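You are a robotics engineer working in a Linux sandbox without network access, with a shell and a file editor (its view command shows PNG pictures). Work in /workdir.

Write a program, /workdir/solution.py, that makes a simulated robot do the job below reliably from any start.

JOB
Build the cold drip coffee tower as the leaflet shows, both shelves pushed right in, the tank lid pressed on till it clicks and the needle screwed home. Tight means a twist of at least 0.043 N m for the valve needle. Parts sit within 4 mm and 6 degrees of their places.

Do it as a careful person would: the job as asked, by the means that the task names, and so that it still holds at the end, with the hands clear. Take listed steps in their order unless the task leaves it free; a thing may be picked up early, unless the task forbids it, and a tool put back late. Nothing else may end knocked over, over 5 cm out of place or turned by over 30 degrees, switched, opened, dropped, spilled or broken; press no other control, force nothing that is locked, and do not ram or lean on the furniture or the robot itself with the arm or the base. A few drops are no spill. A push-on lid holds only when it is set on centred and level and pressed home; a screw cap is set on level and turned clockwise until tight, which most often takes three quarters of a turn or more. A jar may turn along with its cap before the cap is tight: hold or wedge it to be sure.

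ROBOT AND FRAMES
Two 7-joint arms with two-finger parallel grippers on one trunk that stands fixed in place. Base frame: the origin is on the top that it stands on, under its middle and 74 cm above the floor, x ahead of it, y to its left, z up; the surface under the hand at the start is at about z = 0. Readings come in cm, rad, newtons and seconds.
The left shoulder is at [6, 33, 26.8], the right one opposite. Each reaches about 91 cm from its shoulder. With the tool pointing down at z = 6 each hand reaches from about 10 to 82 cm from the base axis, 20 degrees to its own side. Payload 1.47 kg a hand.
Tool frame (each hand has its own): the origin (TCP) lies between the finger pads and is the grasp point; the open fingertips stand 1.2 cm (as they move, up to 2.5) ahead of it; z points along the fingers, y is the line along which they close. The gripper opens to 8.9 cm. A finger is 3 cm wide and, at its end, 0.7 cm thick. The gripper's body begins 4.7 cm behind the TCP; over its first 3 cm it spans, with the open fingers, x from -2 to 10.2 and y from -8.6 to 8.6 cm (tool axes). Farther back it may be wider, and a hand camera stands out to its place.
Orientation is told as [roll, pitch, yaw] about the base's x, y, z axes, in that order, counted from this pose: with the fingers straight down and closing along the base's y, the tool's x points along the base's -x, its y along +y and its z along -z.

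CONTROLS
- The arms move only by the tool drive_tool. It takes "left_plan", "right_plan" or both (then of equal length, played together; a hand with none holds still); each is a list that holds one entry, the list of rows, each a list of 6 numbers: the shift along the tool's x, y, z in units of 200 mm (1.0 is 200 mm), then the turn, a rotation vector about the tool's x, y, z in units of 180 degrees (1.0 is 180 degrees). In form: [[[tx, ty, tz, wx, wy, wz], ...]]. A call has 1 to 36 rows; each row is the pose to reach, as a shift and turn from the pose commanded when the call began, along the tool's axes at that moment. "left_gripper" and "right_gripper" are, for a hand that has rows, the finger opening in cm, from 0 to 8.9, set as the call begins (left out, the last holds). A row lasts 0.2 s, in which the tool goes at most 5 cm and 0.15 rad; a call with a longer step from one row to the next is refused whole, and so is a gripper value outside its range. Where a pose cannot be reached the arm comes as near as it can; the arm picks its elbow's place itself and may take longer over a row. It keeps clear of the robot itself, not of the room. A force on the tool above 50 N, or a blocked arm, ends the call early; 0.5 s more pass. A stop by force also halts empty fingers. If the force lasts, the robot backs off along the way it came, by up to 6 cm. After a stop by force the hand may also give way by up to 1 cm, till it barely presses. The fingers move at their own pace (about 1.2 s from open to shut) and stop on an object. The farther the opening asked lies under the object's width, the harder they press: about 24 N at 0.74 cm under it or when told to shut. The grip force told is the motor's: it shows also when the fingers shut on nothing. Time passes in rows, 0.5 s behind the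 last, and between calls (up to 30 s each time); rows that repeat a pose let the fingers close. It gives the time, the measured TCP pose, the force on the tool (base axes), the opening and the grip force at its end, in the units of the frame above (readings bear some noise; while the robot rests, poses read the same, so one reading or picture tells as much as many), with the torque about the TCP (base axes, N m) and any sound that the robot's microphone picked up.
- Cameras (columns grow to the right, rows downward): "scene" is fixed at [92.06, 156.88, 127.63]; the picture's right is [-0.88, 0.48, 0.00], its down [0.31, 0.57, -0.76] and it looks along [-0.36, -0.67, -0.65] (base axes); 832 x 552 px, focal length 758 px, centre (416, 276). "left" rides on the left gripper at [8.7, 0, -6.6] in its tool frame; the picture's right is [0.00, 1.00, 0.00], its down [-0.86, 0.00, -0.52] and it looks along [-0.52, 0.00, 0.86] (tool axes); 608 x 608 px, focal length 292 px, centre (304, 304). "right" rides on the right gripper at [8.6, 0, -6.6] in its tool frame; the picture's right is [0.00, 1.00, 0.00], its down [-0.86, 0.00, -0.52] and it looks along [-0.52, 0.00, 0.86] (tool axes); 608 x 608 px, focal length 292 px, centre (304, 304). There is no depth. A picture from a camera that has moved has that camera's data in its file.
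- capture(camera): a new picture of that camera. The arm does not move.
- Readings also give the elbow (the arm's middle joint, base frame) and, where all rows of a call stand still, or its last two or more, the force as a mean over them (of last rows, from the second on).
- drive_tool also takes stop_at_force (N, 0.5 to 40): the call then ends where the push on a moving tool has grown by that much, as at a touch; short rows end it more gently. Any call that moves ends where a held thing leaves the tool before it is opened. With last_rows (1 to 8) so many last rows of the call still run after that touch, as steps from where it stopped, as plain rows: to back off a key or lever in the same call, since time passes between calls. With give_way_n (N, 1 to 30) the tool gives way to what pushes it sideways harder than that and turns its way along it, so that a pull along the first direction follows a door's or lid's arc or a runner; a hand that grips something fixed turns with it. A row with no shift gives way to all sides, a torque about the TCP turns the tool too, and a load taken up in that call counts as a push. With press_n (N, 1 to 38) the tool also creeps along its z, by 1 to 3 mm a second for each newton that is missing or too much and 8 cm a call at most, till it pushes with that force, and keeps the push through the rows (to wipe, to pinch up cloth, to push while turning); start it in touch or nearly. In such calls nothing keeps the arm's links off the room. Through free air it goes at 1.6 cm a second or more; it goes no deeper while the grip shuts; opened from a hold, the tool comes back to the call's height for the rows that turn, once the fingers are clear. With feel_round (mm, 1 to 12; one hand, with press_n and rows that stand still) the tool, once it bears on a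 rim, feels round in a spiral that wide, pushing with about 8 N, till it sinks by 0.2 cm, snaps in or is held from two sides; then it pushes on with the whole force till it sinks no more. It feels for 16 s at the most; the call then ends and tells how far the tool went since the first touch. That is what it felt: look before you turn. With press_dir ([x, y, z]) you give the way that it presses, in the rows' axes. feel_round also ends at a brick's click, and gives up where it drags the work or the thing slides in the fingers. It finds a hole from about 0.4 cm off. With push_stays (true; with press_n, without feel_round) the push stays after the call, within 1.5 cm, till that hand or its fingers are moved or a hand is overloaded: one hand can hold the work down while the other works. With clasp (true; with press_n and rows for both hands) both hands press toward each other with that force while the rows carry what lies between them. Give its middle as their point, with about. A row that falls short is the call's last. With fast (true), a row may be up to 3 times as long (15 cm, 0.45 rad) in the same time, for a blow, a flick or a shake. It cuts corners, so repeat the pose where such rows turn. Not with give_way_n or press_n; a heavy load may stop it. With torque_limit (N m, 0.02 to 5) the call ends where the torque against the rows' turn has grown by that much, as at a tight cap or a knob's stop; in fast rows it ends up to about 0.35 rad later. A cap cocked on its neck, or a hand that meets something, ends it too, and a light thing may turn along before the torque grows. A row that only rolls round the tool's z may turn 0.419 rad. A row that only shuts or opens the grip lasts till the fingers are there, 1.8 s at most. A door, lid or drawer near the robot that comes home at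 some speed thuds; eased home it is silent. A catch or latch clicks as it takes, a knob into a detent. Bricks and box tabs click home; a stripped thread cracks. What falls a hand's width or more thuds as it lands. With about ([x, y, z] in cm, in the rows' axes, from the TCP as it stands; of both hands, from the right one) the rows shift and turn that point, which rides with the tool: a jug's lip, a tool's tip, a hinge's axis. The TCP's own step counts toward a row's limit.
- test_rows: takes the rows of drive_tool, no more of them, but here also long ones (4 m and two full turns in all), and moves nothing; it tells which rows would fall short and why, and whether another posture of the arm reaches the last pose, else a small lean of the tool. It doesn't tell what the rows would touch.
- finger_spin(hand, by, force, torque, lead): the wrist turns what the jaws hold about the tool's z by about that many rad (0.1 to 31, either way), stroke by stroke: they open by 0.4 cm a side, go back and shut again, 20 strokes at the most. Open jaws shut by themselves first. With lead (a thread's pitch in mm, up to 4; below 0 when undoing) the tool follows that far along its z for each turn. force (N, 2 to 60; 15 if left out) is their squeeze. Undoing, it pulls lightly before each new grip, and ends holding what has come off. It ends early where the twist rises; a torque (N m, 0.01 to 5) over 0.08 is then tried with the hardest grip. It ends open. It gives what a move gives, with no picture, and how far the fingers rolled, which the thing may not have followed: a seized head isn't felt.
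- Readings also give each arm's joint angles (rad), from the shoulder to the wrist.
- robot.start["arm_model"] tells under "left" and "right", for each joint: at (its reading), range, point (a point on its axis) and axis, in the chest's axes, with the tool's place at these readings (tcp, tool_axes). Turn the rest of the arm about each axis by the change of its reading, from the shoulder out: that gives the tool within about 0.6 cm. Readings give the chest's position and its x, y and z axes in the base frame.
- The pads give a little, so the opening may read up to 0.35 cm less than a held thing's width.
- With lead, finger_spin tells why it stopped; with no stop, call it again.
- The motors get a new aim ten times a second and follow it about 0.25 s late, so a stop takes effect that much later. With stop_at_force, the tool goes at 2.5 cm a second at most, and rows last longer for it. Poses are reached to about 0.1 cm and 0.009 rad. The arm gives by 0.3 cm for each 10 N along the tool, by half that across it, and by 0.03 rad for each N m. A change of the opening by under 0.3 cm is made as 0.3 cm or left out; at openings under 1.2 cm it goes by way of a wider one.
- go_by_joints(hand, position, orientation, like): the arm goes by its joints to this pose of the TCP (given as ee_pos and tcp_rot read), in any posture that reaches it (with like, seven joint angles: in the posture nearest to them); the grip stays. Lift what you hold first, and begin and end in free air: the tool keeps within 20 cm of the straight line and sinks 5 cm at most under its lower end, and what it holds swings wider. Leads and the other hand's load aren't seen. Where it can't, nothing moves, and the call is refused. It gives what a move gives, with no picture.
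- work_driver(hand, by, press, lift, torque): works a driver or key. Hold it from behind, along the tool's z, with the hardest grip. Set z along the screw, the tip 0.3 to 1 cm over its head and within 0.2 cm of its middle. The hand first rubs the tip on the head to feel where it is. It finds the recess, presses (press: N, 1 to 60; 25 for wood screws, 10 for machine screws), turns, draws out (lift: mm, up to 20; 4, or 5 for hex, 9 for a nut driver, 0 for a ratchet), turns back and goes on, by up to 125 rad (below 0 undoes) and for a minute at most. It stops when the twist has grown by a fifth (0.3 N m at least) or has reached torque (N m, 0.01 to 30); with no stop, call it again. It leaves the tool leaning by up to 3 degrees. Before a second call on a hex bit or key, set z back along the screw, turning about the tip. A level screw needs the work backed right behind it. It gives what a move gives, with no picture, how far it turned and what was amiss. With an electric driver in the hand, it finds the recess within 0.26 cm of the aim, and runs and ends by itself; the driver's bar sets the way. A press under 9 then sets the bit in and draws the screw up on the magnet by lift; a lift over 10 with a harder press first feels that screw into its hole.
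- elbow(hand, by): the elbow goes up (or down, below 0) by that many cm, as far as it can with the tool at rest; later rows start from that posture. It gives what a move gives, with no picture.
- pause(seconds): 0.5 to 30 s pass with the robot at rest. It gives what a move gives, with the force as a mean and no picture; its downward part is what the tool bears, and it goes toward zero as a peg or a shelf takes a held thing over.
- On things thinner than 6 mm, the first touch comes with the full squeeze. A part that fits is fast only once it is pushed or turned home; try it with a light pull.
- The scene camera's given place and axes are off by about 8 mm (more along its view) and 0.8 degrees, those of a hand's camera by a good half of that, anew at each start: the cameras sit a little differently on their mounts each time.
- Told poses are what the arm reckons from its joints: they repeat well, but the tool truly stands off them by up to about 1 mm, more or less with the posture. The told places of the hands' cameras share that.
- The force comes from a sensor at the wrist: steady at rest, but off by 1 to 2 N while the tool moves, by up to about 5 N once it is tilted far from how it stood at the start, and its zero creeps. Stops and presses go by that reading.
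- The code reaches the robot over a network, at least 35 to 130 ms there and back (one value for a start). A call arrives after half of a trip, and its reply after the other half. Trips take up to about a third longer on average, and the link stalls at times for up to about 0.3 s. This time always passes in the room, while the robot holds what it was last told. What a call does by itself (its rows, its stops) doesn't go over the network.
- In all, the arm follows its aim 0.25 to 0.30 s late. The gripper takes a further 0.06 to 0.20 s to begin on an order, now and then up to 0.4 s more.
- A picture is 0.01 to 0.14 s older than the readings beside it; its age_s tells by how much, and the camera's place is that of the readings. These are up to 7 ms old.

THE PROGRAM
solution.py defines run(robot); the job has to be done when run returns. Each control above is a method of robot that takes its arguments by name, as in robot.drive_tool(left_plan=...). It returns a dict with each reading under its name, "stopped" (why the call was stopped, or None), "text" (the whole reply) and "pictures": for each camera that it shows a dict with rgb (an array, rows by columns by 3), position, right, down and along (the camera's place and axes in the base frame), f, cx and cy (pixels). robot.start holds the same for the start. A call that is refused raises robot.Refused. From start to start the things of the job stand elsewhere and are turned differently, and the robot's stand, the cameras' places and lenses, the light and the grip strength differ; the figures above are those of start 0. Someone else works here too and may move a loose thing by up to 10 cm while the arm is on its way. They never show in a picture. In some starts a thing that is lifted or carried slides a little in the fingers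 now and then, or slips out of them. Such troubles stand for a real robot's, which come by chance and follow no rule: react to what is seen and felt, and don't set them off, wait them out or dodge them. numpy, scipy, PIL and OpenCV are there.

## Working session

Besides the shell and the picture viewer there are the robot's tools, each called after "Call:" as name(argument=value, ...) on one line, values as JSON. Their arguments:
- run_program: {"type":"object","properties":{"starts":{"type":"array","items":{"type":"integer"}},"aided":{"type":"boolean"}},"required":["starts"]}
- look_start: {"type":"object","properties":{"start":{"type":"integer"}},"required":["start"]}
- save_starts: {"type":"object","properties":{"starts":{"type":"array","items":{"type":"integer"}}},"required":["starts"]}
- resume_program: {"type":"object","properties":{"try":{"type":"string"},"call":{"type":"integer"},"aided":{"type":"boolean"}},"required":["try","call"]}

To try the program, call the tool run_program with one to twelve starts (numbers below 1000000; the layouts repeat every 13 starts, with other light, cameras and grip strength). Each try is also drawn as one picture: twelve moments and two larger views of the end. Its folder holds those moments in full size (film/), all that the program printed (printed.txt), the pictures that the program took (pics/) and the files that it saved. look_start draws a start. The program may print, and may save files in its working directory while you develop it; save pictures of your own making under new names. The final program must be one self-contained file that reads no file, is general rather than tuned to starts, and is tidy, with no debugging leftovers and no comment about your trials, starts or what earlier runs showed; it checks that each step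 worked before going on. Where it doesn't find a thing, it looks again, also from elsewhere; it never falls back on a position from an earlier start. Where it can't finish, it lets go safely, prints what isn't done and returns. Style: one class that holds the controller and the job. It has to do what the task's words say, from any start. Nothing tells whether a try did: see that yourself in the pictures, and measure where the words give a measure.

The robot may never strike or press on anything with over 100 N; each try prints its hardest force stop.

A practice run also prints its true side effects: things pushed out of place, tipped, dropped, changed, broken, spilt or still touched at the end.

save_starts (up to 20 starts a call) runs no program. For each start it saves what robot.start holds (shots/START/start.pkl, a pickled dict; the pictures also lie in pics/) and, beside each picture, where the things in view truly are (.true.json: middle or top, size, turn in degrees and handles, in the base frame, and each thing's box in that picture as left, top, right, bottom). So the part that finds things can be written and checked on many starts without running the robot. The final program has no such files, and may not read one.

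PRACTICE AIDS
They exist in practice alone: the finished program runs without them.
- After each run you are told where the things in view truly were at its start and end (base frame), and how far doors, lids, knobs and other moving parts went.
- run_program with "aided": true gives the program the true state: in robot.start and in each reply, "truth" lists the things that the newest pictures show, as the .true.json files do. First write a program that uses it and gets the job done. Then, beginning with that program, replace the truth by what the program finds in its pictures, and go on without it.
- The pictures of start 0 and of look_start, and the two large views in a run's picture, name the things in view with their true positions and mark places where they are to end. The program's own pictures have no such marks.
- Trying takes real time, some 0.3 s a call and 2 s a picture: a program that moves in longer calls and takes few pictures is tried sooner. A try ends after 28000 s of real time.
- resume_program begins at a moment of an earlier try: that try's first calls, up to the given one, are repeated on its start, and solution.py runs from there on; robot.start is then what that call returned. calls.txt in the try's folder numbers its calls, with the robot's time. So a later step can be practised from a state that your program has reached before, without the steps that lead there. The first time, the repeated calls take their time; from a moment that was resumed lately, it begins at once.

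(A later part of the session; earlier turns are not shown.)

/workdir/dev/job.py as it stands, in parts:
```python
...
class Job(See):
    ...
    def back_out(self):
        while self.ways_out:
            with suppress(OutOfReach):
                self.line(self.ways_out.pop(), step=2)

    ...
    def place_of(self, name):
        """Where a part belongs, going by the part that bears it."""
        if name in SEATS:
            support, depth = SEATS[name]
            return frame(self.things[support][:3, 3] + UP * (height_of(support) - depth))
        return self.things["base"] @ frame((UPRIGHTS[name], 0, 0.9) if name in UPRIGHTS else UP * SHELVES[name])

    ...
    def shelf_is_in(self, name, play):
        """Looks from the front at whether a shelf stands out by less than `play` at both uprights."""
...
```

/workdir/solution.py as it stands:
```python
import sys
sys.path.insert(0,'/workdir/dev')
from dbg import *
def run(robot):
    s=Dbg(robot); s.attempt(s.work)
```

```bash
cd /workdir; grep -n "def shelf_is_in" -A40 dev/job.py; grep -n "def place_of" -A25 dev/*.py | head -60; cat dev/build.py
```

```text
810:    def shelf_is_in(self, name, play):
811-        """Looks from the front at whether a shelf stands out by less than `play` at both uprights."""
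812-        base, yaws = self.things["base"], TURNS
813-        for _ in range(3):
814-            views = self.view_point(apply(base, (0, -3.5, SHELVES[name])), 27, SHELVES[name] + 3, yaws)
815-            if views and self.refit(views[0], name, [0.2, 0.4, 0.02, 0, 0, 0.05]):
816-                place = np.linalg.inv(base) @ self.things[name]
817-                self.note("shelf", name, place)
818-                return place[1, 3] - 5.2 * abs(yaw_of(place)) > -play
819-            yaws = self.other_yaws()
820-        return False
821-
822-    def push_shelves(self):
823-        """Takes a shelf that has worked loose by its tab, which squares it, and pushes it back in."""
824-        base = self.things["base"]
825-        inward = base[:3, 1]
826-        for name, level in SHELVES.items():
827-            if self.shelf_is_in(name, 0.2):
828-                continue
829-            self.grip(4.5)
830-            grasps = [base @ tool_pose((0, -3.8, level + 0.9), side * np.pi / 2, -side * lean)
831-                      @ frame((1.5 * side, 0, -tip_length(GRIPS["shelf"][0])))
832-                      for side in (1, -1) for lean in (0.4, 0.6, 0.85)]
833-            grasp = grasps[self.go([[shifted(pose, UP - 4 * inward), pose] for pose in grasps], 4.5, [name])]
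834-            self.ways_out = [self.aim]
835-            if not self.line(grasp, step=0.5, hold=2, stop_at_force=4):
836-                self.grip(0)
837-                self.line(shifted(grasp, 0.6 * inward), step=0.1, stop_at_force=5)
838-                self.grip(4.5)
839-            self.back_out()
840-            if not self.shelf_is_in(name, 0.4):
841-                raise RuntimeError(f"the {name} is not right in")
842-
843-    def assemble(self, name):
844-        """Takes a part to its place; after a mishap it looks again, takes a new grip or seeks the part."""
845-        for attempt in range(9):
846-            try:
847-                if name in self.astray:
848-                    self.hunt(name, self.astray[name])
849-                if not self.is_placed(name):
850-                    if not self.held:
dev/built_046.py:1363:    def place_of(self, name):
dev/built_046.py-1364-        """Where a part belongs, going by the part that bears it."""
dev/built_046.py-1365-        if name in SEATS:
dev/built_046.py-1366-            support, depth = SEATS[name]
dev/built_046.py-1367-            return frame(self.things[support][:3, 3] + UP * (height_of(support) - depth))
dev/built_046.py-1368-        return self.things["base"] @ frame((UPRIGHTS[name], 0, 0.9) if name in UPRIGHTS else UP * SHELVES[name])
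dev/built_046.py-1369-
dev/built_046.py-1370-    def is_placed(self, name):
dev/built_046.py-1371-        return name in self.things and np.abs(self.things[name] - self.place_of(name))[:3, 3].max() < 0.35
dev/built_046.py-1372-
dev/built_046.py-1373-    def stack(self, name):
dev/built_046.py-1374-        """Sets a round part into the one below it; the needle is let go a little short of its thread."""
dev/built_046.py-1375-        (support, depth), short = SEATS[name], 1.1 * (name == "needle")
dev/built_046.py-1376-        between = name in ("collar", "glass", "basket", "plate", "nozzle")
dev/built_046.py-1377-        yaws = yaw_of(self.things["base"]) - yaw_of(np.linalg.inv(self.hold)) + TURNS[::6 if between else 1]
dev/built_046.py-1378-        top = max(self.things[part][2, 3] + height_of(part) for part in self.built)
dev/built_046.py-1379-        place, view = self.line_up([standing(self.place_of(name)[:3, 3] + short * UP, yaw) for yaw in yaws],
dev/built_046.py-1380-                                   depth - short, top, 0 if short else 6, self.neighbours(name))
dev/built_046.py-1381-        self.check_support(view, support, [0.15, 0.15, 0, 0, 0, 0])
dev/built_046.py-1382-        place[:3, 3] = self.place_of(name)[:3, 3]
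dev/built_046.py-1383-        self.lower(shifted(place, short * UP), depth - short, 0.3 if short else 0.11)
dev/built_046.py-1384-        self.let_go(self.width + 1.0)
dev/built_046.py-1385-        self.things[name] = place
dev/built_046.py-1386-        self.back_out()
dev/built_046.py-1387-
dev/built_046.py-1388-    def seen_in_place(self, name, slack):
--
dev/built_063.py:1519:    def place_of(self, name):
dev/built_063.py-1520-        """Where a part belongs, going by the part that bears it."""
dev/built_063.py-1521-        if name in SEATS:
dev/built_063.py-1522-            support, depth = SEATS[name]
dev/built_063.py-1523-            return frame(self.things[support][:3, 3] + UP * (height_of(support) - depth))
dev/built_063.py-1524-        return self.things["base"] @ frame((UPRIGHTS[name], 0, 0.9) if name in UPRIGHTS else UP * SHELVES[name])
dev/built_063.py-1525-
dev/built_063.py-1526-    def is_placed(self, name):
dev/built_063.py-1527-        play = (0.35, 0.35, 0.8 if name in UPRIGHTS else 0.35)
dev/built_063.py-1528-        return name in self.things and np.all(np.abs(self.things[name] - self.place_of(name))[:3, 3] < play)
dev/built_063.py-1529-
dev/built_063.py-1530-    def stack(self, name):
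dev/built_063.py-1531-        """Sets a round part into the one below it; the needle is let go a little short of its thread."""
dev/built_063.py-1532-        (support, depth), short = SEATS[name], 1.1 * (name == "needle")
dev/built_063.py-1533-        if name == "collar" and abs(self.hold[0, 2]) > 0.15:
dev/built_063.py-1534-            raise OutOfReach("it needs another grip")
dev/built_063.py-1535-        yaws = yaw_of(self.things["base"]) - yaw_of(np.linalg.inv(self.hold)) + TURNS[::6 if name in BETWEEN else 1]
dev/built_063.py-1536-        top = max(self.things[part][2, 3] + height_of(part) for part in self.built)
dev/built_063.py-1537-        place, view = self.line_up([standing(self.place_of(name)[:3, 3] + short * UP, yaw) for yaw in yaws],
dev/built_063.py-1538-                                   depth - short, top, 0 if short else 6, self.neighbours(name))
dev/built_063.py-1539-        self.check_support(view, support, [0.15, 0.15, 0, 0, 0, 0])
dev/built_063.py-1540-        place[:3, 3] = self.place_of(name)[:3, 3]
dev/built_063.py-1541-        self.lower(shifted(place, short * UP), depth - short, 0.3 if short else 0.11)
dev/built_063.py-1542-        self.let_go(self.width + 1.0)
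dev/built_063.py-1543-        self.things[name] = place
dev/built_063.py-1544-        self.back_out()
--
dev/job.py:656:    def place_of(self, name):
dev/job.py-657-        """Where a part belongs, going by the part that bears it."""
dev/job.py-658-        if name in SEATS:
dev/job.py-659-            support, depth = SEATS[name]
dev/job.py-660-            return frame(self.things[support][:3, 3] + UP * (height_of(support) - depth))
dev/job.py-661-        return self.things["base"] @ frame((UPRIGHTS[name], 0, 0.9) if name in UPRIGHTS else UP * SHELVES[name])
"""Merges core.py, see.py and job.py into one self-contained solution."""
import ast,re,sys
HEAD='''"""Builds the cold drip coffee tower.

Lengths are in cm. Each part is modelled as a stack of slabs; it is found by its colour and measured by
fitting the model's edges to the pictures of the hand's camera. One arm does the building, along ways that
are planned round the things found, and each step is checked by sight or touch before the next.
"""
from contextlib import suppress
from functools import lru_cache
from itertools import product

import cv2
import numpy as np
from scipy.spatial import ConvexHull
from scipy.spatial.transform import Rotation
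'''
consts,funcs,inits,methods=[],[],[],[]
for fn in ('core','see','job'):
    src=open(f'/workdir/dev/{fn}.py').read(); lines=src.split('\n'); drop=set()
    for n in ast.walk(ast.parse(src)):
        if isinstance(n,ast.Expr) and isinstance(n.value,ast.Call) and getattr(n.value.func,'attr','')=='note': drop|=set(range(n.lineno-1,n.end_lineno))
        if isinstance(n,ast.FunctionDef) and n.name=='note': drop|=set(range(n.lineno-1,n.end_lineno+1))
        if isinstance(n,(ast.Import,ast.ImportFrom)): drop|=set(range(n.lineno-1,n.end_lineno))
    src='\n'.join(l for i,l in enumerate(lines) if i not in drop)
    top,cls=re.split(r'^class (?:Core|See|Job)\b.*\n',src,flags=re.M)
    funcs.append(top.strip('\n'))
    m=re.match(r'    def __init__\(self, robot\):\n(.*?)\n\n(.*)',cls,flags=re.S)
    inits+=[l for l in m.group(1).split('\n') if 'super()' not in l]
    methods.append(m.group(2).strip('\n'))
titles=['geometry and the robot','the shapes of things, and how they look','how the parts are gripped and where they belong']
out=HEAD+'\n'+'\n\n\n'.join(f'# ---- {t} ----\n\n{f}' for t,f in zip(titles,funcs))
out+='\n\n\nclass TowerBuilder:\n    """Drives the robot through the whole job."""\n\n    def __init__(self, robot):\n'+'\n'.join(inits)+'\n\n'+'\n\n'.join(methods)
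out+='\n\n\ndef run(robot):\n    TowerBuilder(robot).work()\n'
compile(out,'solution.py','exec')
open(sys.argv[1] if len(sys.argv)>1 else '/workdir/solution.py','w').write(out)
print(len(out.split('\n')),'lines; longest',max(map(len,out.split('\n'))))
```

```bash
cd /workdir; python3 - <<'E'
p='dev/job.py'; s=open(p).read()
old='''            self.back_out()
            if not self.shelf_is_in(name, 0.4):'''
new='''            self.back_out()
            self.things[name] = self.place_of(name)
            if not self.shelf_is_in(name, 0.4):'''
assert s.count(old)==1
open(p,'w').write(s.replace(old,new))
E
python3 dev/build.py && cp solution.py dev/built_065.py && sed -n 1,440p solution.py
```

```text
1782 lines; longest 120
"""Builds the cold drip coffee tower.

Lengths are in cm. Each part is modelled as a stack of slabs; it is found by its colour and measured by
fitting the model's edges to the pictures of the hand's camera. One arm does the building, along ways that
are planned round the things found, and each step is checked by sight or touch before the next.
"""
from contextlib import suppress
from functools import lru_cache
from itertools import product

import cv2
import numpy as np
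from scipy.spatial import ConvexHull
from scipy.spatial.transform import Rotation

# ---- geometry and the robot ----

UP = np.array([0.0, 0.0, 1.0])
TOOL_DOWN = np.diag([-1.0, 1.0, -1.0])
HANDS = ("left", "right")
FULL_OPEN = 8.9
TURNS = np.arange(12) * np.pi / 6
JOINT_BOUNDS = np.array([(-3.0, -1.2, -2.0, 0.3, -3.2, -1.7, -3.2), (3.0, 1.9, 2.0, 3.2, 3.2, 3.0, 3.2)])

MAST = np.array([(0, 0, 3, 6.0), (0, 0, 10, 5.0), (-9, 0, 11, 3.5)]
                + [(-1 - 19 * t, 0, 12 + 76 * t, 3.0) for t in np.linspace(0, 1.2, 20)])


def unit(v):
    v = np.asarray(v, float)
    return v / np.linalg.norm(v, axis=-1, keepdims=True)


def heading(angle):
    return np.array([np.cos(angle), np.sin(angle), 0.0])


def frame(position=(0, 0, 0), rotation=np.eye(3)):
    pose = np.eye(4)
    pose[:3, :3], pose[:3, 3] = rotation, position
    return pose


def spin(axis, angle):
    return Rotation.from_euler(axis, angle).as_matrix()


def standing(position, yaw=0.0):
    return frame(position, spin("z", yaw))


def tool_pose(position, yaw, lean=0.0):
    """Fingers down, the camera toward yaw + pi; a positive lean lifts the camera's side."""
    return frame(position, spin("z", yaw) @ spin("y", lean) @ TOOL_DOWN)


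def shifted(pose, offset):
    return frame(offset) @ pose


def apply(pose, points):
    return np.asarray(points, float) @ pose[:3, :3].T + pose[:3, 3]


def yaw_of(pose):
    return np.arctan2(pose[1, 0], pose[0, 0])


def tip_length(opening):
    """How far the fingertips stand ahead of the TCP."""
    return np.sqrt(5.5 ** 2 - (opening / 2 - 0.9) ** 2) - 3.0


def hand_balls(opening):
    """Spheres (x, y, z, radius) that cover the hand, in the tool frame."""
    half, tip = opening / 2, tip_length(opening)
    side = [(x, half + 0.45, tip - 0.6, 0.6) for x in (-0.95, 0, 0.95)]
    side += [(x, half + 0.75, tip - z, 0.85) for x in (-0.7, 0.7) for z in (1.8, 3.2, 4.6)]
    side += [(0, half + 2.5, tip - 6, 1.2), (0, 4.5 + 0.72 * half, -4.7 - 0.4 * half, 1.2),
             (0, 3, -6.8, 2.5), (0, 2.1, -10, 3.1)]
    middle = [(0, 0, -6.8, 2.5), (0, 0, -13.5, 4.4), (9.1, 0, -7.7, 2.0), (6.6, 0, -9.6, 0.9), (4.9, 0, -10.7, 0.9),
              (-4.2, 0.7, -9.4, 1.5), (-4.2, -0.7, -9.4, 1.5), (-4.2, 0, -11.2, 1.9)]
    return np.array(side + [(x, -y, z, r) for x, y, z, r in side] + middle)


def solid(pose, centre, half, radius=0.0):
    """A box with half sizes `half`, widened by `radius` in its x-y plane."""
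    return np.r_[apply(pose, centre), np.linalg.inv(pose[:3, :3]).T.ravel(), half, radius]


def distance_to(solids, points):
    """Signed distance from each point to the nearest solid."""
    points = np.asarray(points)
    nearest = np.full(points.shape[:-1], 1e3)
    for s in solids:
        d = np.abs((points - s[:3]) @ s[3:12].reshape(3, 3)) - s[12:15]
        flat = (np.hypot(np.maximum(d[..., 0], 0), np.maximum(d[..., 1], 0))
                + np.minimum(np.maximum(d[..., 0], d[..., 1]), 0) - s[15])
        nearest = np.minimum(nearest, np.hypot(np.maximum(flat, 0), np.maximum(d[..., 2], 0))
                             + np.minimum(np.maximum(flat, d[..., 2]), 0))
    return nearest


def ball_gap(a, b):
    """Least gap between two sets of spheres, for each posture."""
    a, b = a.astype(np.float32), b.astype(np.float32).swapaxes(-1, -2)
    squares = sum((a[..., k, None] - b[..., None, k, :]) ** 2 for k in range(3))
    return (np.sqrt(squares) - a[..., 3:] - b[..., 3:, :]).min(axis=(-1, -2))


class OutOfReach(RuntimeError):
    """The hand cannot get to where it is wanted."""


# ---- the shapes of things, and how they look ----

# Colours against the table top: log brightness, log red/green, log blue/green, and their spreads.
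COLOURS = {
    "table": (-0.08, 0.0, 0.0, 0.19, 0.018, 0.02),
    "glass": (0.05, -0.055, 0.0, 0.22, 0.02, 0.025),
    "white": (0.5, 0.01, 0.0, 0.15, 0.03, 0.035),
    "paper": (0.35, 0.045, -0.07, 0.22, 0.02, 0.03),
    "slate": (-0.5, -0.018, 0.045, 0.16, 0.018, 0.022),
    "rubber": (-0.9, 0.02, 0.05, 0.28, 0.022, 0.028),
    "coffee": (-1.0, 0.11, -0.02, 0.3, 0.035, 0.035),
    "teal": (-0.2, -0.52, 0.03, 0.35, 0.16, 0.05),
    "blue": (-0.2, -0.23, 0.22, 0.3, 0.07, 0.07),
    "gold": (-0.15, 0.18, -0.78, 0.5, 0.13, 0.22),
    "brown": (-0.5, 0.22, -0.14, 0.25, 0.04, 0.05),
    "wood": (-0.15, 0.26, -0.37, 0.4, 0.045, 0.085),
}
LABELS = {name: i for i, name in enumerate([*COLOURS, "other", "hidden"])}
LABELS["coffee"] = LABELS["rubber"]


def disc(radius, bottom, top, x=0.0):
    return (x, 0, bottom, top, radius, radius, radius)


SOCKET, POINT = disc(0.8, 3.2, 4.5, 5.5), disc(0.09, 0, 0.7)
# Each shape: its colour, its slabs and its holes, as x, y, bottom, top, half sizes, corner radius.
SHAPES = {
    "base": ("slate", [(0, 0, 0, 2.6, 8.49, 5.99, 0.8)],
             [disc(3.0, 1, 2.6), (-5.2, 0, 1, 2.6, 0.65, 2.05, 0), (5.2, 0, 1, 2.6, 0.65, 2.05, 0)]),
    "block": ("wood", [(0, 0, 0, 2.3, 8.5, 4, 0.8), SOCKET], []),
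    "upright": ("wood", [(0, y, low, high, 0.6, half, 0.05) for y, low, high, half in (
        (0, 10.85, 21.3, 3), (0, 0, 1.7, 2), (0, 1.7, 9.7, 3), (1.95, 9.7, 10.85, 1.05), (1.95, 21.3, 22.45, 1.05),
        (0, 22.45, 23.6, 3), (0, 23.6, 24.5, 2.1))], []),
    "shelf": ("wood", [(0, 0, 0, 1, 7.59, 2.99, 0.5), (0, -4.2, 0, 1, 1.39, 1.99, 0.5)],
              [disc(2.06, -1, 1), (-5.2, 2.4, -1, 1, 0.65, 1.6, 0), (5.2, 2.4, -1, 1, 0.65, 1.6, 0)]),
    "carafe": ("glass", [disc(2.88, 0, 7.2)], [disc(2.68, 1, 7.2)]),
    "ring": ("white", [disc(2.88, 0.8, 1.7), disc(2.52, 0, 0.8)], [disc(2.05, 1, 1.7)]),
    "collar": ("rubber", [disc(2.59, 0.8, 1.8), disc(1.98, 0, 0.8)], [disc(1.65, 0, 1.8)]),
    "glass": ("glass", [disc(2.48, 1.6, 6.1), disc(1.52, 0, 1.6)], [disc(2.28, 2, 6.1)]),
    "basket": ("coffee", [disc(2.67, 3, 4), disc(2.13, 0, 3)], [disc(1.88, 3, 4)]),
    "plate": ("teal", [disc(2.4, 0.6, 0.9), disc(1.75, 0, 0.6), disc(0.65, 0.9, 2.4)], []),
    "nozzle": ("gold", [disc(2.59, 1.15, 2.3), disc(1.98, 0, 1.15)], [disc(1.65, 1, 2.3)]),
    "tank": ("blue", [disc(2.88, 1.1, 7.1), disc(1.52, 0, 1.1)], [disc(2.68, 2, 7.1)]),
    "lid": ("brown", [disc(2.89, 0.7, 1.6), disc(2.55, 0, 0.7)], [disc(0.4, 0, 1.6)]),
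    "needle": ("gold", [disc(1.18, 7, 8.5), disc(0.273, 0.6, 7), POINT], []),
    "leaflet": ("paper", [(0, 0, -0.3, 0, 21, 14.85, 0.05)], []),
}
RACK_SLOTS = (0.0, -5.5)
SHAPES["rack"] = ("wood", SHAPES["block"][1] + [(x, 0, 2.3, 25.1, 0.6, 3, 0.05) for x in RACK_SLOTS], [])
CLEAR, FLAT = ("carafe", "glass", "tank"), ("ring", "collar", "nozzle", "lid")
AT_REST = {"needle": frame((7.67, 0, 0.21), spin("y", -1.43)), "leaflet": frame((0, 0, 13.6), spin("x", 1.04))}
# The tilts, in degrees, at which a part that has fallen over may come to rest.
FALLS = {**dict.fromkeys(CLEAR + FLAT, (90, 180)), "basket": (78, 180), "plate": (143,), "upright": (90,)}
# Further colours in which bare metal and glass may show, by kind and by whether it has fallen over.
ALIKE = {("needle", False): ["wood"], ("basket", True): ["table", "slate", "glass"],
         ("carafe", True): ["white"], ("glass", True): ["white"]}
CAMERA = frame((8.65, 0, -6.57), spin("y", -0.543) @ spin("z", np.pi / 2))
ON_TABLE = np.array([1.0, 1.0, 0, 0, 0, 0.1])


def kind_of(name):
    return name.split()[-1]


def layer_of(kind):
    return "print" if kind == "leaflet" else "labels"


def apart(a, b):
    return np.linalg.norm(a[:2, 3] - b[:2, 3])


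def nudge(change):
    return frame(change[:3], Rotation.from_rotvec(change[3:]).as_matrix())


def solids(slabs, pose=np.eye(4)):
    return [solid(pose, (x, y, (low + high) / 2), (half_x - r, half_y - r, (high - low) / 2), r)
            for x, y, low, high, half_x, half_y, r in slabs]


@lru_cache(None)
def outline(slab, spacing):
    """Points round a slab's footprint, and their outward normals."""
    def steps(length):
        count = round(length / spacing)
        return (np.arange(count) + 0.5) / max(count, 1)

    x, y, _, _, half_x, half_y, radius = slab
    inner, rows = np.array([half_x - radius, half_y - radius, 0]), []
    for k, signs in enumerate([(1, 1, 0), (-1, 1, 0), (-1, -1, 0), (1, -1, 0)]):
        corner, side = inner * signs + (x, y, 0), 2 * inner[k % 2]
        rows += [(corner, heading((k + t) * np.pi / 2)) for t in steps(radius * np.pi / 2)]
        rows += [(corner + t * side * heading((k + 2) * np.pi / 2), heading((k + 1) * np.pi / 2)) for t in steps(side)]
    centres, normals = np.reshape(rows, (-1, 2, 3)).transpose(1, 0, 2)
    return centres + radius * normals, normals


def in_material(kind, points):
    _, slabs, holes = SHAPES[kind]
    return (distance_to(solids(slabs), points) < 0) & (distance_to(solids(holes), points) > 0)


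@lru_cache(None)
def rims(kind):
    """Points and tangents of a shape's level edges."""
    _, slabs, holes = SHAPES[kind]
    edges = []
    for slab, level, outward in ([(s, k, 1) for s in slabs for k in (2, 3)] + [(h, 3, -1) for h in holes]):
        points, normals = outline(slab, 0.03 if slab == POINT else {"leaflet": 1.0, "upright": 0.12}.get(kind, 0.25))
        points, out, away = points + slab[level] * UP, 0.05 * outward * normals, 0.05 * UP * (2 * level - 5)
        sharp = in_material(kind, points - out - away) & ~in_material(kind, points + out - away)
        sharp &= ~in_material(kind, points - out + away)
        edges.append(np.c_[points, np.cross(UP, normals)][sharp])
    return np.vstack(edges)


def edges_from(kind, eye):
    """A shape's level edges and its upright outlines, as seen from a point in its own frame."""
    edges = [rims(kind)]
    for slab in SHAPES[kind][1]:
        points = outline(slab, 0.04)[0]
        bearing = np.angle(((points - eye) @ [1, 1j, 0]) / ((points.mean(axis=0) - eye) @ [1, 1j, 0]))
        if np.ptp(bearing) < 3:
            edges += [[np.r_[points[i] + z * UP, UP]] for i in (bearing.argmin(), bearing.argmax())
                      for z in np.arange(slab[2] + 0.25, slab[3] - 0.2, 0.3)]
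    return np.vstack(edges)


def height_of(name):
    return max(slab[3] for slab in SHAPES[kind_of(name)][1])


def waist_of(kind):
    """The middle of a shape's first slab, which is its widest."""
    return UP * np.mean(SHAPES[kind][1][0][2:4])


def resting(kind, fall=0):
    """The pose of a thing on the table as it is meant to stand, or else tipped by some degrees."""
    if not fall:
        return AT_REST.get(kind, np.eye(4))
    turn = spin("y", np.radians(fall))
    corners = [(side * slab[4], 0, z) for slab in SHAPES[kind][1] for side in (1, -1) for z in slab[2:4]]
    return frame((-turn[0, 2] * height_of(kind) / 2, 0, -min(corners @ turn[2])), turn)


@lru_cache(None)
def probes(kind, fall=0):
    """Points where a resting shape shows its colours, those colours, and points just clear of it."""
    colour, slabs, holes = SHAPES[kind]
    rest = resting(kind, fall)
    if kind == "basket":
        colour, slabs, holes = ("white", slabs, holes) if fall else (colour, [disc(1.8, 3.7, 4)], [])
    elif kind in (*FLAT, "plate", "needle"):
        slabs = slabs[:-1] if kind == "needle" else slabs[:1]
    pick, inside, colours = np.random.default_rng(0).choice, [], []
    for slab in slabs:
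        size, height = max(slab[4:6]), slab[3] - slab[2]
        points, normals = outline(slab, size / 5)
        margin = 3.3 if kind == "leaflet" else min(0.15 * size, 0.8, *slab[4:6])
        inset = size if slab == SOCKET or size < 0.3 else margin
        within = np.vstack([points - inset * normals + z * UP
                            for z in np.linspace(slab[3] - 0.1, slab[2] + 0.1, int(height / 1.2) + 1)])
        within = within[(distance_to(solids(holes), within) > 0) | (kind in CLEAR)]
        inside += list(pick(within, 48 // len(slabs)))
        colours += [LABELS["gold" if slab == SOCKET else colour]] * (48 // len(slabs))
    level = apply(rest, waist_of(kind))[2]
    grid = np.mgrid[-20:20:0.3, -20:20:0.3, level:level + 1].reshape(3, -1).T
    around = grid[np.abs(distance_to(solids(SHAPES[kind][1], rest), grid) - min(0.6 + 0.65 * level, 3)) < 0.2]
    if kind == "leaflet":
        around = apply(rest, points + 3.2 * normals)
    return apply(rest, inside), np.array(colours), pick(around, 32)


def tint_of(rgb):
    logs = np.log(cv2.GaussianBlur(rgb.astype(np.float32), (0, 0), 1.0) + 8)
    return np.dstack([logs.mean(axis=2), logs[..., 0] - logs[..., 1], logs[..., 2] - logs[..., 1]])


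def label_colours(rgb, table):
    """Names the colour of each pixel, given about how the table top shows in this camera."""
    tint = tint_of(rgb)
    coarse = tint[::4, ::4]
    grey = np.all(np.abs(coarse - table) < (0.35, 0.018, 0.018), axis=2)
    tint -= np.median(coarse[grey], axis=0) if grey.sum() > 2000 else table
    grey = np.all(np.abs(coarse) < [0.45, 0.025, 0.025], axis=2).astype(np.float32)
    light = cv2.GaussianBlur(grey * coarse[..., 0], (0, 0), 8) / (cv2.GaussianBlur(grey, (0, 0), 8) + 0.05)
    tint[..., 0] -= cv2.resize(light, tint.shape[1::-1])
    costs = [cv2.transform(((tint - c[:3]) / c[3:]) ** 2, np.full((1, 3), 0.5)) + np.log(c[3:].prod())
             for c in np.array(list(COLOURS.values()), np.float32)]
    nearest = np.argmin(costs + [np.full(tint.shape[:2], 2.0, np.float32)], axis=0)
    nearest[(rgb.max(axis=2) > 246) & (rgb.min(axis=2) > 180)] = LABELS["white"]
    return np.array(list(LABELS.values()), np.uint8)[nearest]


def label_print(rgb):
    """Labels as paper the wide patches that are dense with fine dark marks."""
    light = np.log(cv2.GaussianBlur(rgb.astype(np.float32), (0, 0), 0.7).mean(axis=2) + 8)
    ink = cv2.morphologyEx(light, cv2.MORPH_BLACKHAT, np.ones((7, 7))) > 0.15
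    dense = (cv2.GaussianBlur(ink.astype(np.float32), (0, 0), 6) > 0.035).astype(np.uint8)
    patch = cv2.getStructuringElement(cv2.MORPH_ELLIPSE, (41, 41))
    return LABELS["paper"] * cv2.morphologyEx(dense, cv2.MORPH_OPEN, patch)


def find_edges(image, pixels, normals, reach):
    """The distance to the clearest edge across each pixel, and that edge's contrast."""
    steps = np.arange(-reach - 1, reach + 1.01, 0.25)
    profile = 0
    for aside in (-1, 0, 1):
        spots = (pixels + aside * normals[:, ::-1] * [-1, 1])[:, None] + steps[:, None] * normals[:, None]
        profile = profile + cv2.remap(image, spots.astype(np.float32), None, cv2.INTER_CUBIC) / 3
    contrast = np.linalg.norm(profile[:, 4:] - profile[:, :-4], axis=2)
    before, here, after = contrast[:, :-2], contrast[:, 1:-1], contrast[:, 2:]
    merit = (here >= after) * (here > before) * np.sqrt(here) * np.exp(-(steps[3:-3] / reach) ** 2 / 2)
    best = np.arange(len(pixels)), merit.argmax(axis=1)
    before, here, after, found = before[best], here[best], after[best], merit[best] > 0
    between = 0.125 * (before - after) / np.minimum(before - 2 * here + after, -1e-6)
    return (steps[3:-3][best[1]] + between) * found, here * found


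# ---- how the parts are gripped and where they belong ----

# Width between the pads, and the height of the fingertips over the part's foot.
GRIPS = {"carafe": (5.76, 4.4), "ring": (5.76, 0.88), "collar": (5.18, 0.95), "glass": (4.96, 4.5),
         "basket": (5.34, 1.5), "plate": (1.3, 1.05), "nozzle": (5.18, 1.25), "tank": (5.76, 4.2),
         "lid": (5.78, 0.78), "base": (3.4, 1.2), "upright": (1.2, 20.7), "shelf": (2.78, 0.28), "needle": (2.36, 0)}
COLLAR_SQUEEZE = 3.6
UPRIGHTS = {"first upright": 5.2, "second upright": -5.2}
SLOT_DEPTH = 1.7
SHELVES = {"lower shelf": 10.67, "upper shelf": 22.2}
# What each round part sits on, and how deep it goes in there.
SEATS = {"carafe": ("base", 1.78), "ring": ("carafe", 0.8), "collar": ("lower shelf", 0.8), "glass": ("collar", 1.6),
         "basket": ("glass", 3.0), "plate": ("basket", 0.6), "nozzle": ("upper shelf", 1.15), "tank": ("nozzle", 1.1),
         "lid": ("tank", 0.7), "needle": ("lid", 6.4)}
# These go in between the uprights, where the fingers have to close from front and back.
BETWEEN = ("collar", "glass", "basket", "plate", "nozzle")
ORDER = ["carafe", "ring", *UPRIGHTS, "lower shelf", "collar", "glass", "basket", "plate", "upper shelf", "nozzle",
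         "tank", "lid", "needle"]
# The ring is sought last, since the basket's rim looks much like it.
LOOSE = [*SHELVES, *sorted(SEATS, key="ring".__eq__)]
# The needle is tight at 0.043 N m; the strokes go on till the wrist reads well over that.
LEAST_TWIST, AMPLE_TWIST = 0.048, 0.055


def aimed(point, yaw, lean, seen):
    """The tool pose whose camera has a point at the place `seen` in its own frame."""
    pose = tool_pose((0, 0, 0), yaw, lean)
    return shifted(pose, np.asarray(point) - apply(pose @ CAMERA, seen))


def grasps_of(kind):
    """Tool poses in a part's own frame, each with its cost."""
    width, tips = GRIPS[kind]
    back = frame((0, 0, -tip_length(COLLAR_SQUEEZE if kind == "collar" else width)))
    if kind == "upright":
        return [(tool_pose(UP * tips, yaw) @ back, 0) for yaw in (np.pi / 2, -np.pi / 2)]
    if kind == "shelf":
        ways = (0.1, -5.2, 0, 1), (0.3, -5.2, 0.27, 8), (-0.4, -4.7, 0.42, 16), (-0.75, -4.7, 0.85, 20)
        return [(tool_pose((0, y, tips + up), side * np.pi / 2, -side * lean) @ back, cost - side)
                for side in (1, -1) for lean, y, up, cost in ways]
    if kind == "needle":
        ways = (0.55, 0.48, 1), (0.8, 0.6, 0), (1.05, 0.76, 1), (1.3, 0.95, 2), (1.55, 0.8, 4)
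        return [(tool_pose(UP * 7.75, np.pi, -angle) @ back @ frame((0.5, 0, deep)), cost)
                for angle, deep, cost in ways]
    if kind == "base":
        return [(tool_pose((0, y, tips + 1.2 * abs(lean)), yaw, lean) @ back, 10 * abs(lean))
                for lean in (0, 0.3, -0.3) for y in (4.3, -4.3) for yaw in (0, np.pi)]
    grasps = []
    for lean in (0, 0.2, 0.4, -0.25, -0.5):
        # A leaning finger's low corner has to clear a ledge under the grip.
        aside = 1.05 if kind == "collar" and lean >= 0 else 0.7 * np.sign(lean) * (kind in ("plate", "nozzle"))
        rise = 0.8 * abs(lean) * (kind in ("plate", "nozzle"))
        grasps += [(tool_pose(UP * (tips + rise), yaw, lean) @ back @ frame((aside, 0, 0)), 25 * abs(lean))
                   for yaw in TURNS]
    return grasps


def has_fallen(name, pose):
    return kind_of(name) in FALLS and pose[2, 2] < 0.9


def middle_of(name, pose):
    """The point of the table under a thing's middle."""
    return apply(pose, UP * height_of(name) / 2) * [1, 1, 0]


def girth(kind):
    return 2 * SHAPES[kind][1][0][5]


def righted(kind, hold):
    """The most nearly upright pose on the table to which the hand can turn a fallen part, if any."""
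    balls, square = hand_balls(girth(kind)), standing((0, 0, 0), np.arctan2(hold[1, 0], hold[1, 1]))
    falls = (0, 85, -85) if height_of(kind) > 3 else (40, -40, 55, -55, 70, -70, 80, -80)
    for fall in falls * int(abs(hold[1, 2]) < 0.7):
        rest = resting(kind, fall) @ square
        if min(apply(rest @ np.linalg.inv(hold), balls[:, :3])[:, 2] - balls[:, 3]) > 0.15:
            return rest
    return None


def righting_grasps(kind, pose):
    """Grasps of a fallen part across its waist, leaning toward its top so that it can be turned up.

    Where that leaves no room, a tall part can be taken by its ends and laid down elsewhere.
    """
    pointing, grasps = np.arctan2(pose[1, 2], pose[0, 2]), []
    tip = tip_length(COLLAR_SQUEEZE if kind == "collar" else girth(kind))
    waists = apply(pose, [waist_of(kind) + off * UP for off in ((0, 3, -3) if kind == "upright" else [0])])
    for waist, bearing in product(waists, TURNS if pose[2, 2] < -0.99 else [pointing]):
        corner = waist - UP * min(waist[2] - 0.25, 1.3)
        for lean in (1.2, 1.1, 0.95, 0.8, 0.4, 0.1, -0.1, -0.45, -0.6):
            tool = tool_pose(corner, bearing + np.pi * (lean < 0), lean) @ frame((1.5 * np.sign(lean), 0, -tip))
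            rest = righted(kind, np.linalg.inv(tool) @ pose)
            if rest is not None:
                grasps.append((tool, 12 * np.arccos(min(1, rest[2, 2])) + abs(lean - 0.95)))
    if 3 < height_of(kind) < FULL_OPEN and abs(pose[2, 2]) < 0.3:
        middle, back = middle_of(kind, pose), frame((0, 0, -tip_length(height_of(kind))))
        grasps += [(tool_pose(middle + UP * (0.3 + 1.5 * abs(lean)), pointing + side * np.pi / 2, lean) @ back,
                    25 + 9 * abs(lean)) for side in (1, -1) for lean in (0, 0.4, -0.4)]
    return [(np.linalg.inv(pose) @ tool, cost) for tool, cost in grasps]


def balls_round(name):
```

Call:
run_program(starts=[150,151,152,153,154,155,156])

```text
start 150: the program ran to its end; ended at 1056 s after 602 calls; force stops 0; side effects: none; picture: runs/065_start150/film.png
truly, at the start (base frame, cm): slate base middle [40.4, 22.4, 1.3], turned 47.0 degrees; slotted upright middle [7.8, 8.4, 12.8], turned 48.0 degrees; slotted shelf middle [43.2, 1.7, 0.5], turned -44.0 degrees; slotted upright middle [11.5, 12.5, 12.8], turned 48.0 degrees; slotted shelf middle [20.4, -10.5, 0.5], turned 111.0 degrees; coffee carafe middle [41.6, 40.8, 3.6], turned 85.0 degrees; funnel ring middle [55.9, 4.9, 0.9], turned -69.0 degrees; rubber collar middle [54.3, 29.7, 0.9], turned 6.0 degrees; brew glass middle [53.9, 15.5, 3.1], turned -81.0 degrees; coffee basket middle [63.1, 12.9, 2.0], turned -34.0 degrees; shower plate middle [64.9, 22.2, 1.2], turned -143.0 degrees; drip nozzle middle [49.3, 52.3, 1.2], turned -149.0 degrees; water tank middle [57.0, 49.2, 3.6], turned 45.0 degrees; tank lid middle [58.1, 39.0, 0.8], turned -38.0 degrees; valve needle middle [30.5, 34.5, 0.8], turned -70.0 degrees; leaflet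 middle [28.6, 59.7, 13.3], turned 42.0 degrees
truly, at the end (base frame, cm): slate base middle [40.4, 22.4, 1.3], turned 47.0 degrees; slotted upright middle [36.9, 18.6, 13.2], turned 47.0 degrees; slotted shelf middle [41.6, 21.3, 11.1], turned 47.0 degrees; slotted upright middle [44.0, 26.2, 13.2], turned 47.0 degrees; slotted shelf middle [41.6, 21.3, 22.7], turned 47.0 degrees; coffee carafe middle [40.4, 22.3, 4.4], turned 43.0 degrees; funnel ring middle [40.4, 22.3, 8.2], turned -51.0 degrees; rubber collar middle [40.4, 22.4, 11.7], turned 22.0 degrees; brew glass middle [40.5, 22.4, 14.0], turned -63.0 degrees; coffee basket middle [40.5, 22.4, 16.1], turned -46.0 degrees; shower plate middle [40.5, 22.3, 18.7], turned -155.0 degrees; drip nozzle middle [40.4, 22.4, 23.2], turned 79.0 degrees; water tank middle [40.4, 22.5, 26.8], turned 111.0 degrees; tank lid middle [40.4, 22.5, 30.7], turned 57.0 degrees; valve needle middle [40.4, 22.5, 28.8], turned -130.0 degrees; leaflet middle [28.6, 59.7, 13.3], turned 42.0 degrees
The tower is built.

start 151: the program ran to its end; ended at 1022 s after 585 calls; force stops 0; side effects: none; picture: runs/065_start151/film.png
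truly, at the start (base frame, cm): slate base middle [38.4, 19.3, 1.3], turned 42.0 degrees; slotted upright middle [8.7, 7.5, 12.8], turned 10.0 degrees; slotted shelf middle [44.6, -0.9, 0.5], turned -136.0 degrees; slotted upright middle [14.1, 8.4, 12.8], turned 10.0 degrees; slotted shelf middle [28.1, -10.1, 0.5], turned 118.0 degrees; coffee carafe middle [75.9, 27.0, 3.6], turned 174.0 degrees; funnel ring middle [53.3, 15.1, 0.9], turned 168.0 degrees; rubber collar middle [45.6, 47.3, 0.9], turned 12.0 degrees; brew glass middle [62.7, 17.8, 3.1], turned -140.0 degrees; coffee basket middle [63.3, 38.8, 2.0], turned 169.0 degrees; shower plate middle [72.7, 47.2, 1.2], turned 43.0 degrees; drip nozzle middle [63.3, 54.8, 1.2], turned -154.0 degrees; water tank middle [52.7, 36.8, 3.6], turned -149.0 degrees; tank lid middle [82.2, 39.4, 0.8], turned 154.0 degrees; valve needle middle [36.8, 35.4, 0.8], turned -25.0 degrees; leaflet middle [33.8, 58.3, 13.3], turned 44.0 degrees
truly, at the end (base frame, cm): slate base middle [38.4, 19.3, 1.3], turned 42.0 degrees; slotted upright middle [34.5, 15.8, 13.2], turned 42.0 degrees; slotted shelf middle [39.4, 18.1, 22.7], turned 42.0 degrees; slotted upright middle [42.2, 22.8, 13.2], turned 42.0 degrees; slotted shelf middle [39.4, 18.1, 11.1], turned 42.0 degrees; coffee carafe middle [38.4, 19.3, 4.4], turned 157.0 degrees; funnel ring middle [38.4, 19.4, 8.2], turned 180.0 degrees; rubber collar middle [38.2, 19.2, 11.7], turned -127.0 degrees; brew glass middle [38.2, 19.3, 14.0], turned -128.0 degrees; coffee basket middle [38.3, 19.2, 16.1], turned 150.0 degrees; shower plate middle [38.3, 19.2, 18.7], turned -123.0 degrees; drip nozzle middle [38.3, 19.4, 23.2], turned -87.0 degrees; water tank middle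 [38.3, 19.4, 26.8], turned -54.0 degrees; tank lid middle [38.3, 19.4, 30.7], turned 129.0 degrees; valve needle middle [38.3, 19.4, 28.8], turned -158.0 degrees; leaflet middle [33.8, 58.3, 13.3], turned 44.0 degrees
The tower is built.

start 152: the program ran to its end; ended at 1045 s after 619 calls; force stops 0; side effects: none; picture: runs/065_start152/film.png
truly, at the start (base frame, cm): slate base middle [35.4, 31.7, 1.3], turned 86.0 degrees; slotted upright middle [29.9, 0.1, 12.8], turned 68.0 degrees; slotted shelf middle [51.7, 27.2, 0.5], turned -102.0 degrees; slotted upright middle [31.9, 5.2, 12.8], turned 68.0 degrees; slotted shelf middle [47.6, -2.1, 0.5], turned 94.0 degrees; coffee carafe middle [28.1, 63.1, 3.6], turned -144.0 degrees; funnel ring middle [18.0, 34.9, 0.9], turned 54.0 degrees; rubber collar middle [40.9, 51.3, 0.9], turned 116.0 degrees; brew glass middle [32.5, 51.4, 3.1], turned 6.0 degrees; coffee basket middle [16.7, 23.9, 2.0], turned 84.0 degrees; shower plate middle [51.3, 62.4, 1.2], turned 172.0 degrees; drip nozzle middle [50.2, 50.8, 1.2], turned -138.0 degrees; water tank middle [26.4, 75.0, 3.6], turned 30.0 degrees; tank lid middle [52.7, 74.3, 0.8], turned -134.0 degrees; valve needle middle [11.1, 11.0, 0.8], turned -65.0 degrees; parts block middle [31.9, 5.2, 2.3], turned 68.0 degrees
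truly, at the end (base frame, cm): slate base middle [35.4, 31.7, 1.3], turned 86.0 degrees; slotted upright middle [35.0, 26.5, 13.2], turned 86.0 degrees; slotted shelf middle [37.0, 31.6, 11.1], turned 86.0 degrees; slotted upright middle [35.8, 36.9, 13.2], turned 86.0 degrees; slotted shelf middle [37.0, 31.6, 22.7], turned 85.0 degrees; coffee carafe middle [35.4, 31.7, 4.4], turned 152.0 degrees; funnel ring middle [35.5, 31.7, 8.2], turned -160.0 degrees; rubber collar middle [35.3, 31.8, 11.7], turned -159.0 degrees; brew glass middle [35.3, 31.8, 14.0], turned -58.0 degrees; coffee basket middle [35.3, 31.8, 16.1], turned 80.0 degrees; shower plate middle [35.3, 31.8, 18.7], turned -72.0 degrees; drip nozzle middle [35.4, 31.7, 23.2], turned -81.0 degrees; water tank middle [35.3, 31.7, 26.8], turned 114.0 degrees; tank lid middle [35.3, 31.7, 30.6], turned -22.0 degrees; valve needle middle [35.3, 31.7, 28.7], turned 58.0 degrees; leaflet middle [4.8, 66.0, 13.3], turned 93.0 degrees
The tower is built.

start 153: the program ran to its end; ended at 1146 s after 629 calls; force stops 0; side effects: none; picture: runs/065_start153/film.png
truly, at the start (base frame, cm): slate base middle [30.2, 25.6, 1.3], turned 163.0 degrees; slotted upright middle [20.9, -2.8, 12.8], turned 71.0 degrees; slotted shelf middle [54.2, 7.5, 0.5], turned 108.0 degrees; slotted upright middle [22.7, 2.4, 12.8], turned 71.0 degrees; slotted shelf middle [39.8, -11.2, 0.5], turned -159.0 degrees; coffee carafe middle [35.9, 41.5, 3.6], turned 146.0 degrees; funnel ring middle [40.8, 6.1, 0.9], turned 56.0 degrees; rubber collar middle [56.2, 24.7, 0.9], turned -144.0 degrees; brew glass middle [25.3, 56.2, 3.1], turned 130.0 degrees; coffee basket middle [49.8, 39.8, 2.0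], turned -130.0 degrees; shower plate middle [27.0, 66.9, 1.2], turned 50.0 degrees; drip nozzle middle [41.0, 52.1, 1.2], turned 157.0 degrees; water tank middle [36.3, 64.3, 3.6], turned 109.0 degrees; tank lid middle [53.2, 55.4, 0.8], turned 116.0 degrees; valve needle middle [44.1, 24.5, 0.8], turned -35.0 degrees; parts block middle [22.7, 2.4, 2.3], turned 71.0 degrees
truly, at the end (base frame, cm): slate base middle [31.8, 21.1, 1.3], turned 163.0 degrees; slotted upright middle [26.8, 22.6, 13.2], turned -17.0 degrees; slotted shelf middle [31.4, 19.6, 22.7], turned -17.0 degrees; slotted upright middle [36.8, 19.6, 13.2], turned -17.0 degrees; slotted shelf middle [31.4, 19.6, 11.1], turned -17.0 degrees; coffee carafe middle [31.8, 21.1, 4.4], turned 99.0 degrees; funnel ring middle [31.8, 21.1, 8.2], turned 70.0 degrees; rubber collar middle [31.9, 21.2, 11.7], turned 85.0 degrees; brew glass middle [31.9, 21.2, 14.0], turned 19.0 degrees; coffee basket middle [31.9, 21.2, 16.1], turned 60.0 degrees; shower plate middle [31.9, 21.2, 18.7], turned -92.0 degrees; drip nozzle middle [31.9, 21.1, 23.2], turned -10.0 degrees; water tank middle [31.9, 21.1, 26.8], turned -172.0 degrees; tank lid middle [31.9, 21.1, 30.6], turned -105.0 degrees; valve needle middle [31.9, 21.1, 28.7], turned -179.0 degrees; leaflet middle [2.0, 62.1, 13.3], turned 88.0 degrees
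upper shelf: it slipped out of the fingers
tank: it slipped out of the fingers
The tower is built.

start 154: the program ran to its end; ended at 604 s after 376 calls; force stops 0; side effects: none; picture: runs/065_start154/film.png
truly, at the start (base frame, cm): slate base middle [42.7, 25.9, 1.3], turned 28.0 degrees; slotted upright middle [21.1, 6.5, 12.8], turned 53.0 degrees; slotted shelf middle [46.0, 5.6, 0.5], turned 55.0 degrees; slotted upright middle [24.5, 10.9, 12.8], turned 53.0 degrees; slotted shelf middle [32.1, -6.4, 0.5], turned -58.0 degrees; coffee carafe middle [43.5, 54.7, 3.6], turned -103.0 degrees; funnel ring middle [55.9, 17.2, 0.9], turned 85.0 degrees; rubber collar middle [64.1, 29.1, 0.9], turned -46.0 degrees; brew glass middle [34.0, 40.6, 3.1], turned -136.0 degrees; coffee basket middle [47.4, 45.0, 2.0], turned 146.0 degrees; shower plate middle [55.4, 36.5, 1.2], turned 31.0 degrees; drip nozzle middle [58.5, 47.4, 1.2], turned -81.0 degrees; water tank middle [69.7, 57.6, 3.6], turned -50.0 degrees; tank lid middle [75.6, 52.5, 0.8], turned 133.0 degrees; valve needle middle [28.0, 35.4, 0.8], turned 77.0 degrees; parts block middle [24.5, 10.9, 2.3], turned 53.0 degrees
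truly, at the end (base frame, cm): slate base middle [42.7, 25.9, 1.3], turned 28.0 degrees; slotted upright middle [38.2, 23.5, 13.2], turned 28.0 degrees; slotted shelf middle [43.6, 24.6, 11.1], turned 28.0 degrees; slotted upright middle [47.3, 28.4, 13.2], turned 28.0 degrees; slotted shelf middle [32.1, -6.4, 0.5], turned -58.0 degrees; coffee carafe middle [42.7, 25.9, 4.4], turned -135.0 degrees; funnel ring middle [42.8, 25.8, 8.2], turned 84.0 degrees; rubber collar middle [42.8, 26.0, 11.7], turned -133.0 degrees; brew glass middle [42.8, 25.9, 14.0], turned -168.0 degrees; coffee basket middle [44.9, 51.8, 2.4], turned 112.0 degrees; shower plate middle [55.4, 36.5, 1.2], turned 31.0 degrees; drip nozzle middle [58.5, 47.4, 1.2], turned -81.0 degrees; water tank middle [69.7, 57.6, 3.6], turned -50.0 degrees; tank lid middle [75.6, 52.5, 0.8], turned 133.0 degrees; valve needle middle [28.0, 35.4, 0.8], turned 77.0 degrees; leaflet middle [24.4, 65.1, 13.3], turned 55.0 degrees
first upright: something is in its way
second upright: it does not go in
basket: it slipped out of the fingers
basket: it slipped out of the fingers
basket: it slipped out of the fingers
basket: no free posture reaches there
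basket: no free posture reaches there
basket: no free posture reaches there
basket: no free posture reaches there
basket: no free posture reaches there
basket: no free posture reaches there
basket: no free posture reaches there
basket: no free posture reaches there
basket: no free posture reaches there
Not finished: the basket is not in its place. Parts not in place: basket, plate, upper shelf, nozzle, tank, lid, needle.

start 155: the program ran to its end; ended at 945 s after 553 calls; force stops 0; side effects: none; picture: runs/065_start155/film.png
truly, at the start (base frame, cm): slate base middle [38.3, 18.9, 1.3], turned -142.0 degrees; slotted upright middle [8.8, 9.6, 12.8], turned 13.0 degrees; slotted shelf middle [38.5, -4.4, 0.5], turned -40.0 degrees; slotted upright middle [14.1, 10.8, 12.8], turned 13.0 degrees; slotted shelf middle [18.7, -11.0, 0.5], turned 44.0 degrees; coffee carafe middle [52.2, 14.4, 3.6], turned 121.0 degrees; funnel ring middle [50.2, 3.4, 0.9], turned 147.0 degrees; rubber collar middle [66.3, 11.2, 0.9], turned -42.0 degrees; brew glass middle [51.0, 30.7, 3.1], turned 149.0 degrees; coffee basket middle [61.6, 20.8, 2.0], turned 138.0 degrees; shower plate middle [54.7, 43.7, 1.2], turned 173.0 degrees; drip nozzle middle [78.9, 34.0, 1.2], turned 44.0 degrees; water tank middle [62.4, 47.8, 3.6], turned 39.0 degrees; tank lid middle [71.6, 42.0, 0.8], turned -139.0 degrees; valve needle middle [25.0, 2.1, 0.8], turned -66.0 degrees; leaflet middle [29.4, 56.6, 13.3], turned 58.0 degrees
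truly, at the end (base frame, cm): slate base middle [38.3, 18.9, 1.3], turned -142.0 degrees; slotted upright middle [34.2, 15.7, 13.2], turned 38.0 degrees; slotted shelf middle [39.3, 17.7, 22.7], turned 38.0 degrees; slotted upright middle [42.3, 22.1, 13.2], turned 38.0 degrees; slotted shelf middle [39.2, 17.6, 11.1], turned 38.0 degrees; coffee carafe middle [38.3, 18.9, 4.4], turned 99.0 degrees; funnel ring middle [38.3, 18.9, 8.2], turned 154.0 degrees; rubber collar middle [38.2, 18.9, 11.7], turned -92.0 degrees; brew glass middle [38.1, 18.9, 14.0], turned 97.0 degrees; coffee basket middle [38.2, 18.9, 16.1], turned 116.0 degrees; shower plate middle [38.2, 18.8, 18.7], turned 151.0 degrees; drip nozzle middle [38.3, 18.9, 23.2], turned -98.0 degrees; water tank middle [38.3, 19.0, 26.8], turned -153.0 degrees; tank lid middle [38.3, 19.0, 30.7], turned 28.0 degrees; valve needle middle [38.3, 19.0, 28.8], turned 59.0 degrees; leaflet middle [29.4, 56.6, 13.3], turned 58.0 degrees
The tower is built.

start 156: the program ran to its end; ended at 1548 s after 897 calls; force stops 0; side effects: none; picture: runs/065_start156/film.png
truly, at the start (base frame, cm): slate base middle [20.0, 25.8, 1.3], turned -92.0 degrees; slotted upright middle [28.9, 1.5, 12.8], turned 91.0 degrees; slotted shelf middle [48.6, 20.1, 0.5], turned -153.0 degrees; slotted upright middle [28.8, 7.0, 12.8], turned 91.0 degrees; slotted shelf middle [40.4, -15.5, 0.5], turned 134.0 degrees; coffee carafe middle [35.1, 24.4, 3.6], turned 93.0 degrees; funnel ring middle [33.9, 42.3, 0.9], turned -41.0 degrees; rubber collar middle [56.6, 40.7, 0.9], turned 6.0 degrees; brew glass middle [26.7, 70.5, 3.1], turned -81.0 degrees; coffee basket middle [30.4, 55.8, 2.0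], turned 59.0 degrees; shower plate middle [43.4, 39.7, 1.2], turned -79.0 degrees; drip nozzle middle [46.0, 47.5, 1.2], turned 154.0 degrees; water tank middle [46.4, 72.7, 3.6], turned 1.0 degrees; tank lid middle [49.7, 60.0, 0.8], turned -100.0 degrees; valve needle middle [11.7, 11.0, 0.8], turned -144.0 degrees; parts block middle [28.8, 7.0, 2.3], turned 91.0 degrees
truly, at the end (base frame, cm): slate base middle [34.7, 26.5, 1.3], turned -90.0 degrees; slotted upright middle [34.7, 21.3, 13.2], turned 90.0 degrees; slotted shelf middle [36.3, 26.5, 11.1], turned 90.0 degrees; slotted upright middle [34.7, 31.7, 13.2], turned 90.0 degrees; slotted shelf middle [36.3, 26.5, 22.7], turned 90.0 degrees; coffee carafe middle [34.7, 26.6, 4.4], turned 92.0 degrees; funnel ring middle [34.7, 26.6, 8.2], turned -72.0 degrees; rubber collar middle [34.6, 26.5, 11.7], turned -61.0 degrees; brew glass middle [34.6, 26.4, 14.0], turned 8.0 degrees; coffee basket middle [34.7, 26.4, 16.1], turned -2.0 degrees; shower plate middle [34.7, 26.4, 18.7], turned 70.0 degrees; drip nozzle middle [34.7, 26.5, 23.2], turned 94.0 degrees; water tank middle [34.8, 26.5, 26.8], turned 103.0 degrees; tank lid middle [34.8, 26.5, 30.6], turned 28.0 degrees; valve needle middle [34.8, 26.5, 28.7], turned 156.0 degrees; leaflet middle [3.4, 63.4, 13.3], turned 97.0 degrees
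carafe: it does not go in
first upright: it does not go in
first upright: it does not go in
first upright: it does not go in
first upright: it does not go in
nozzle: it slipped out of the fingers
The tower is built.
```

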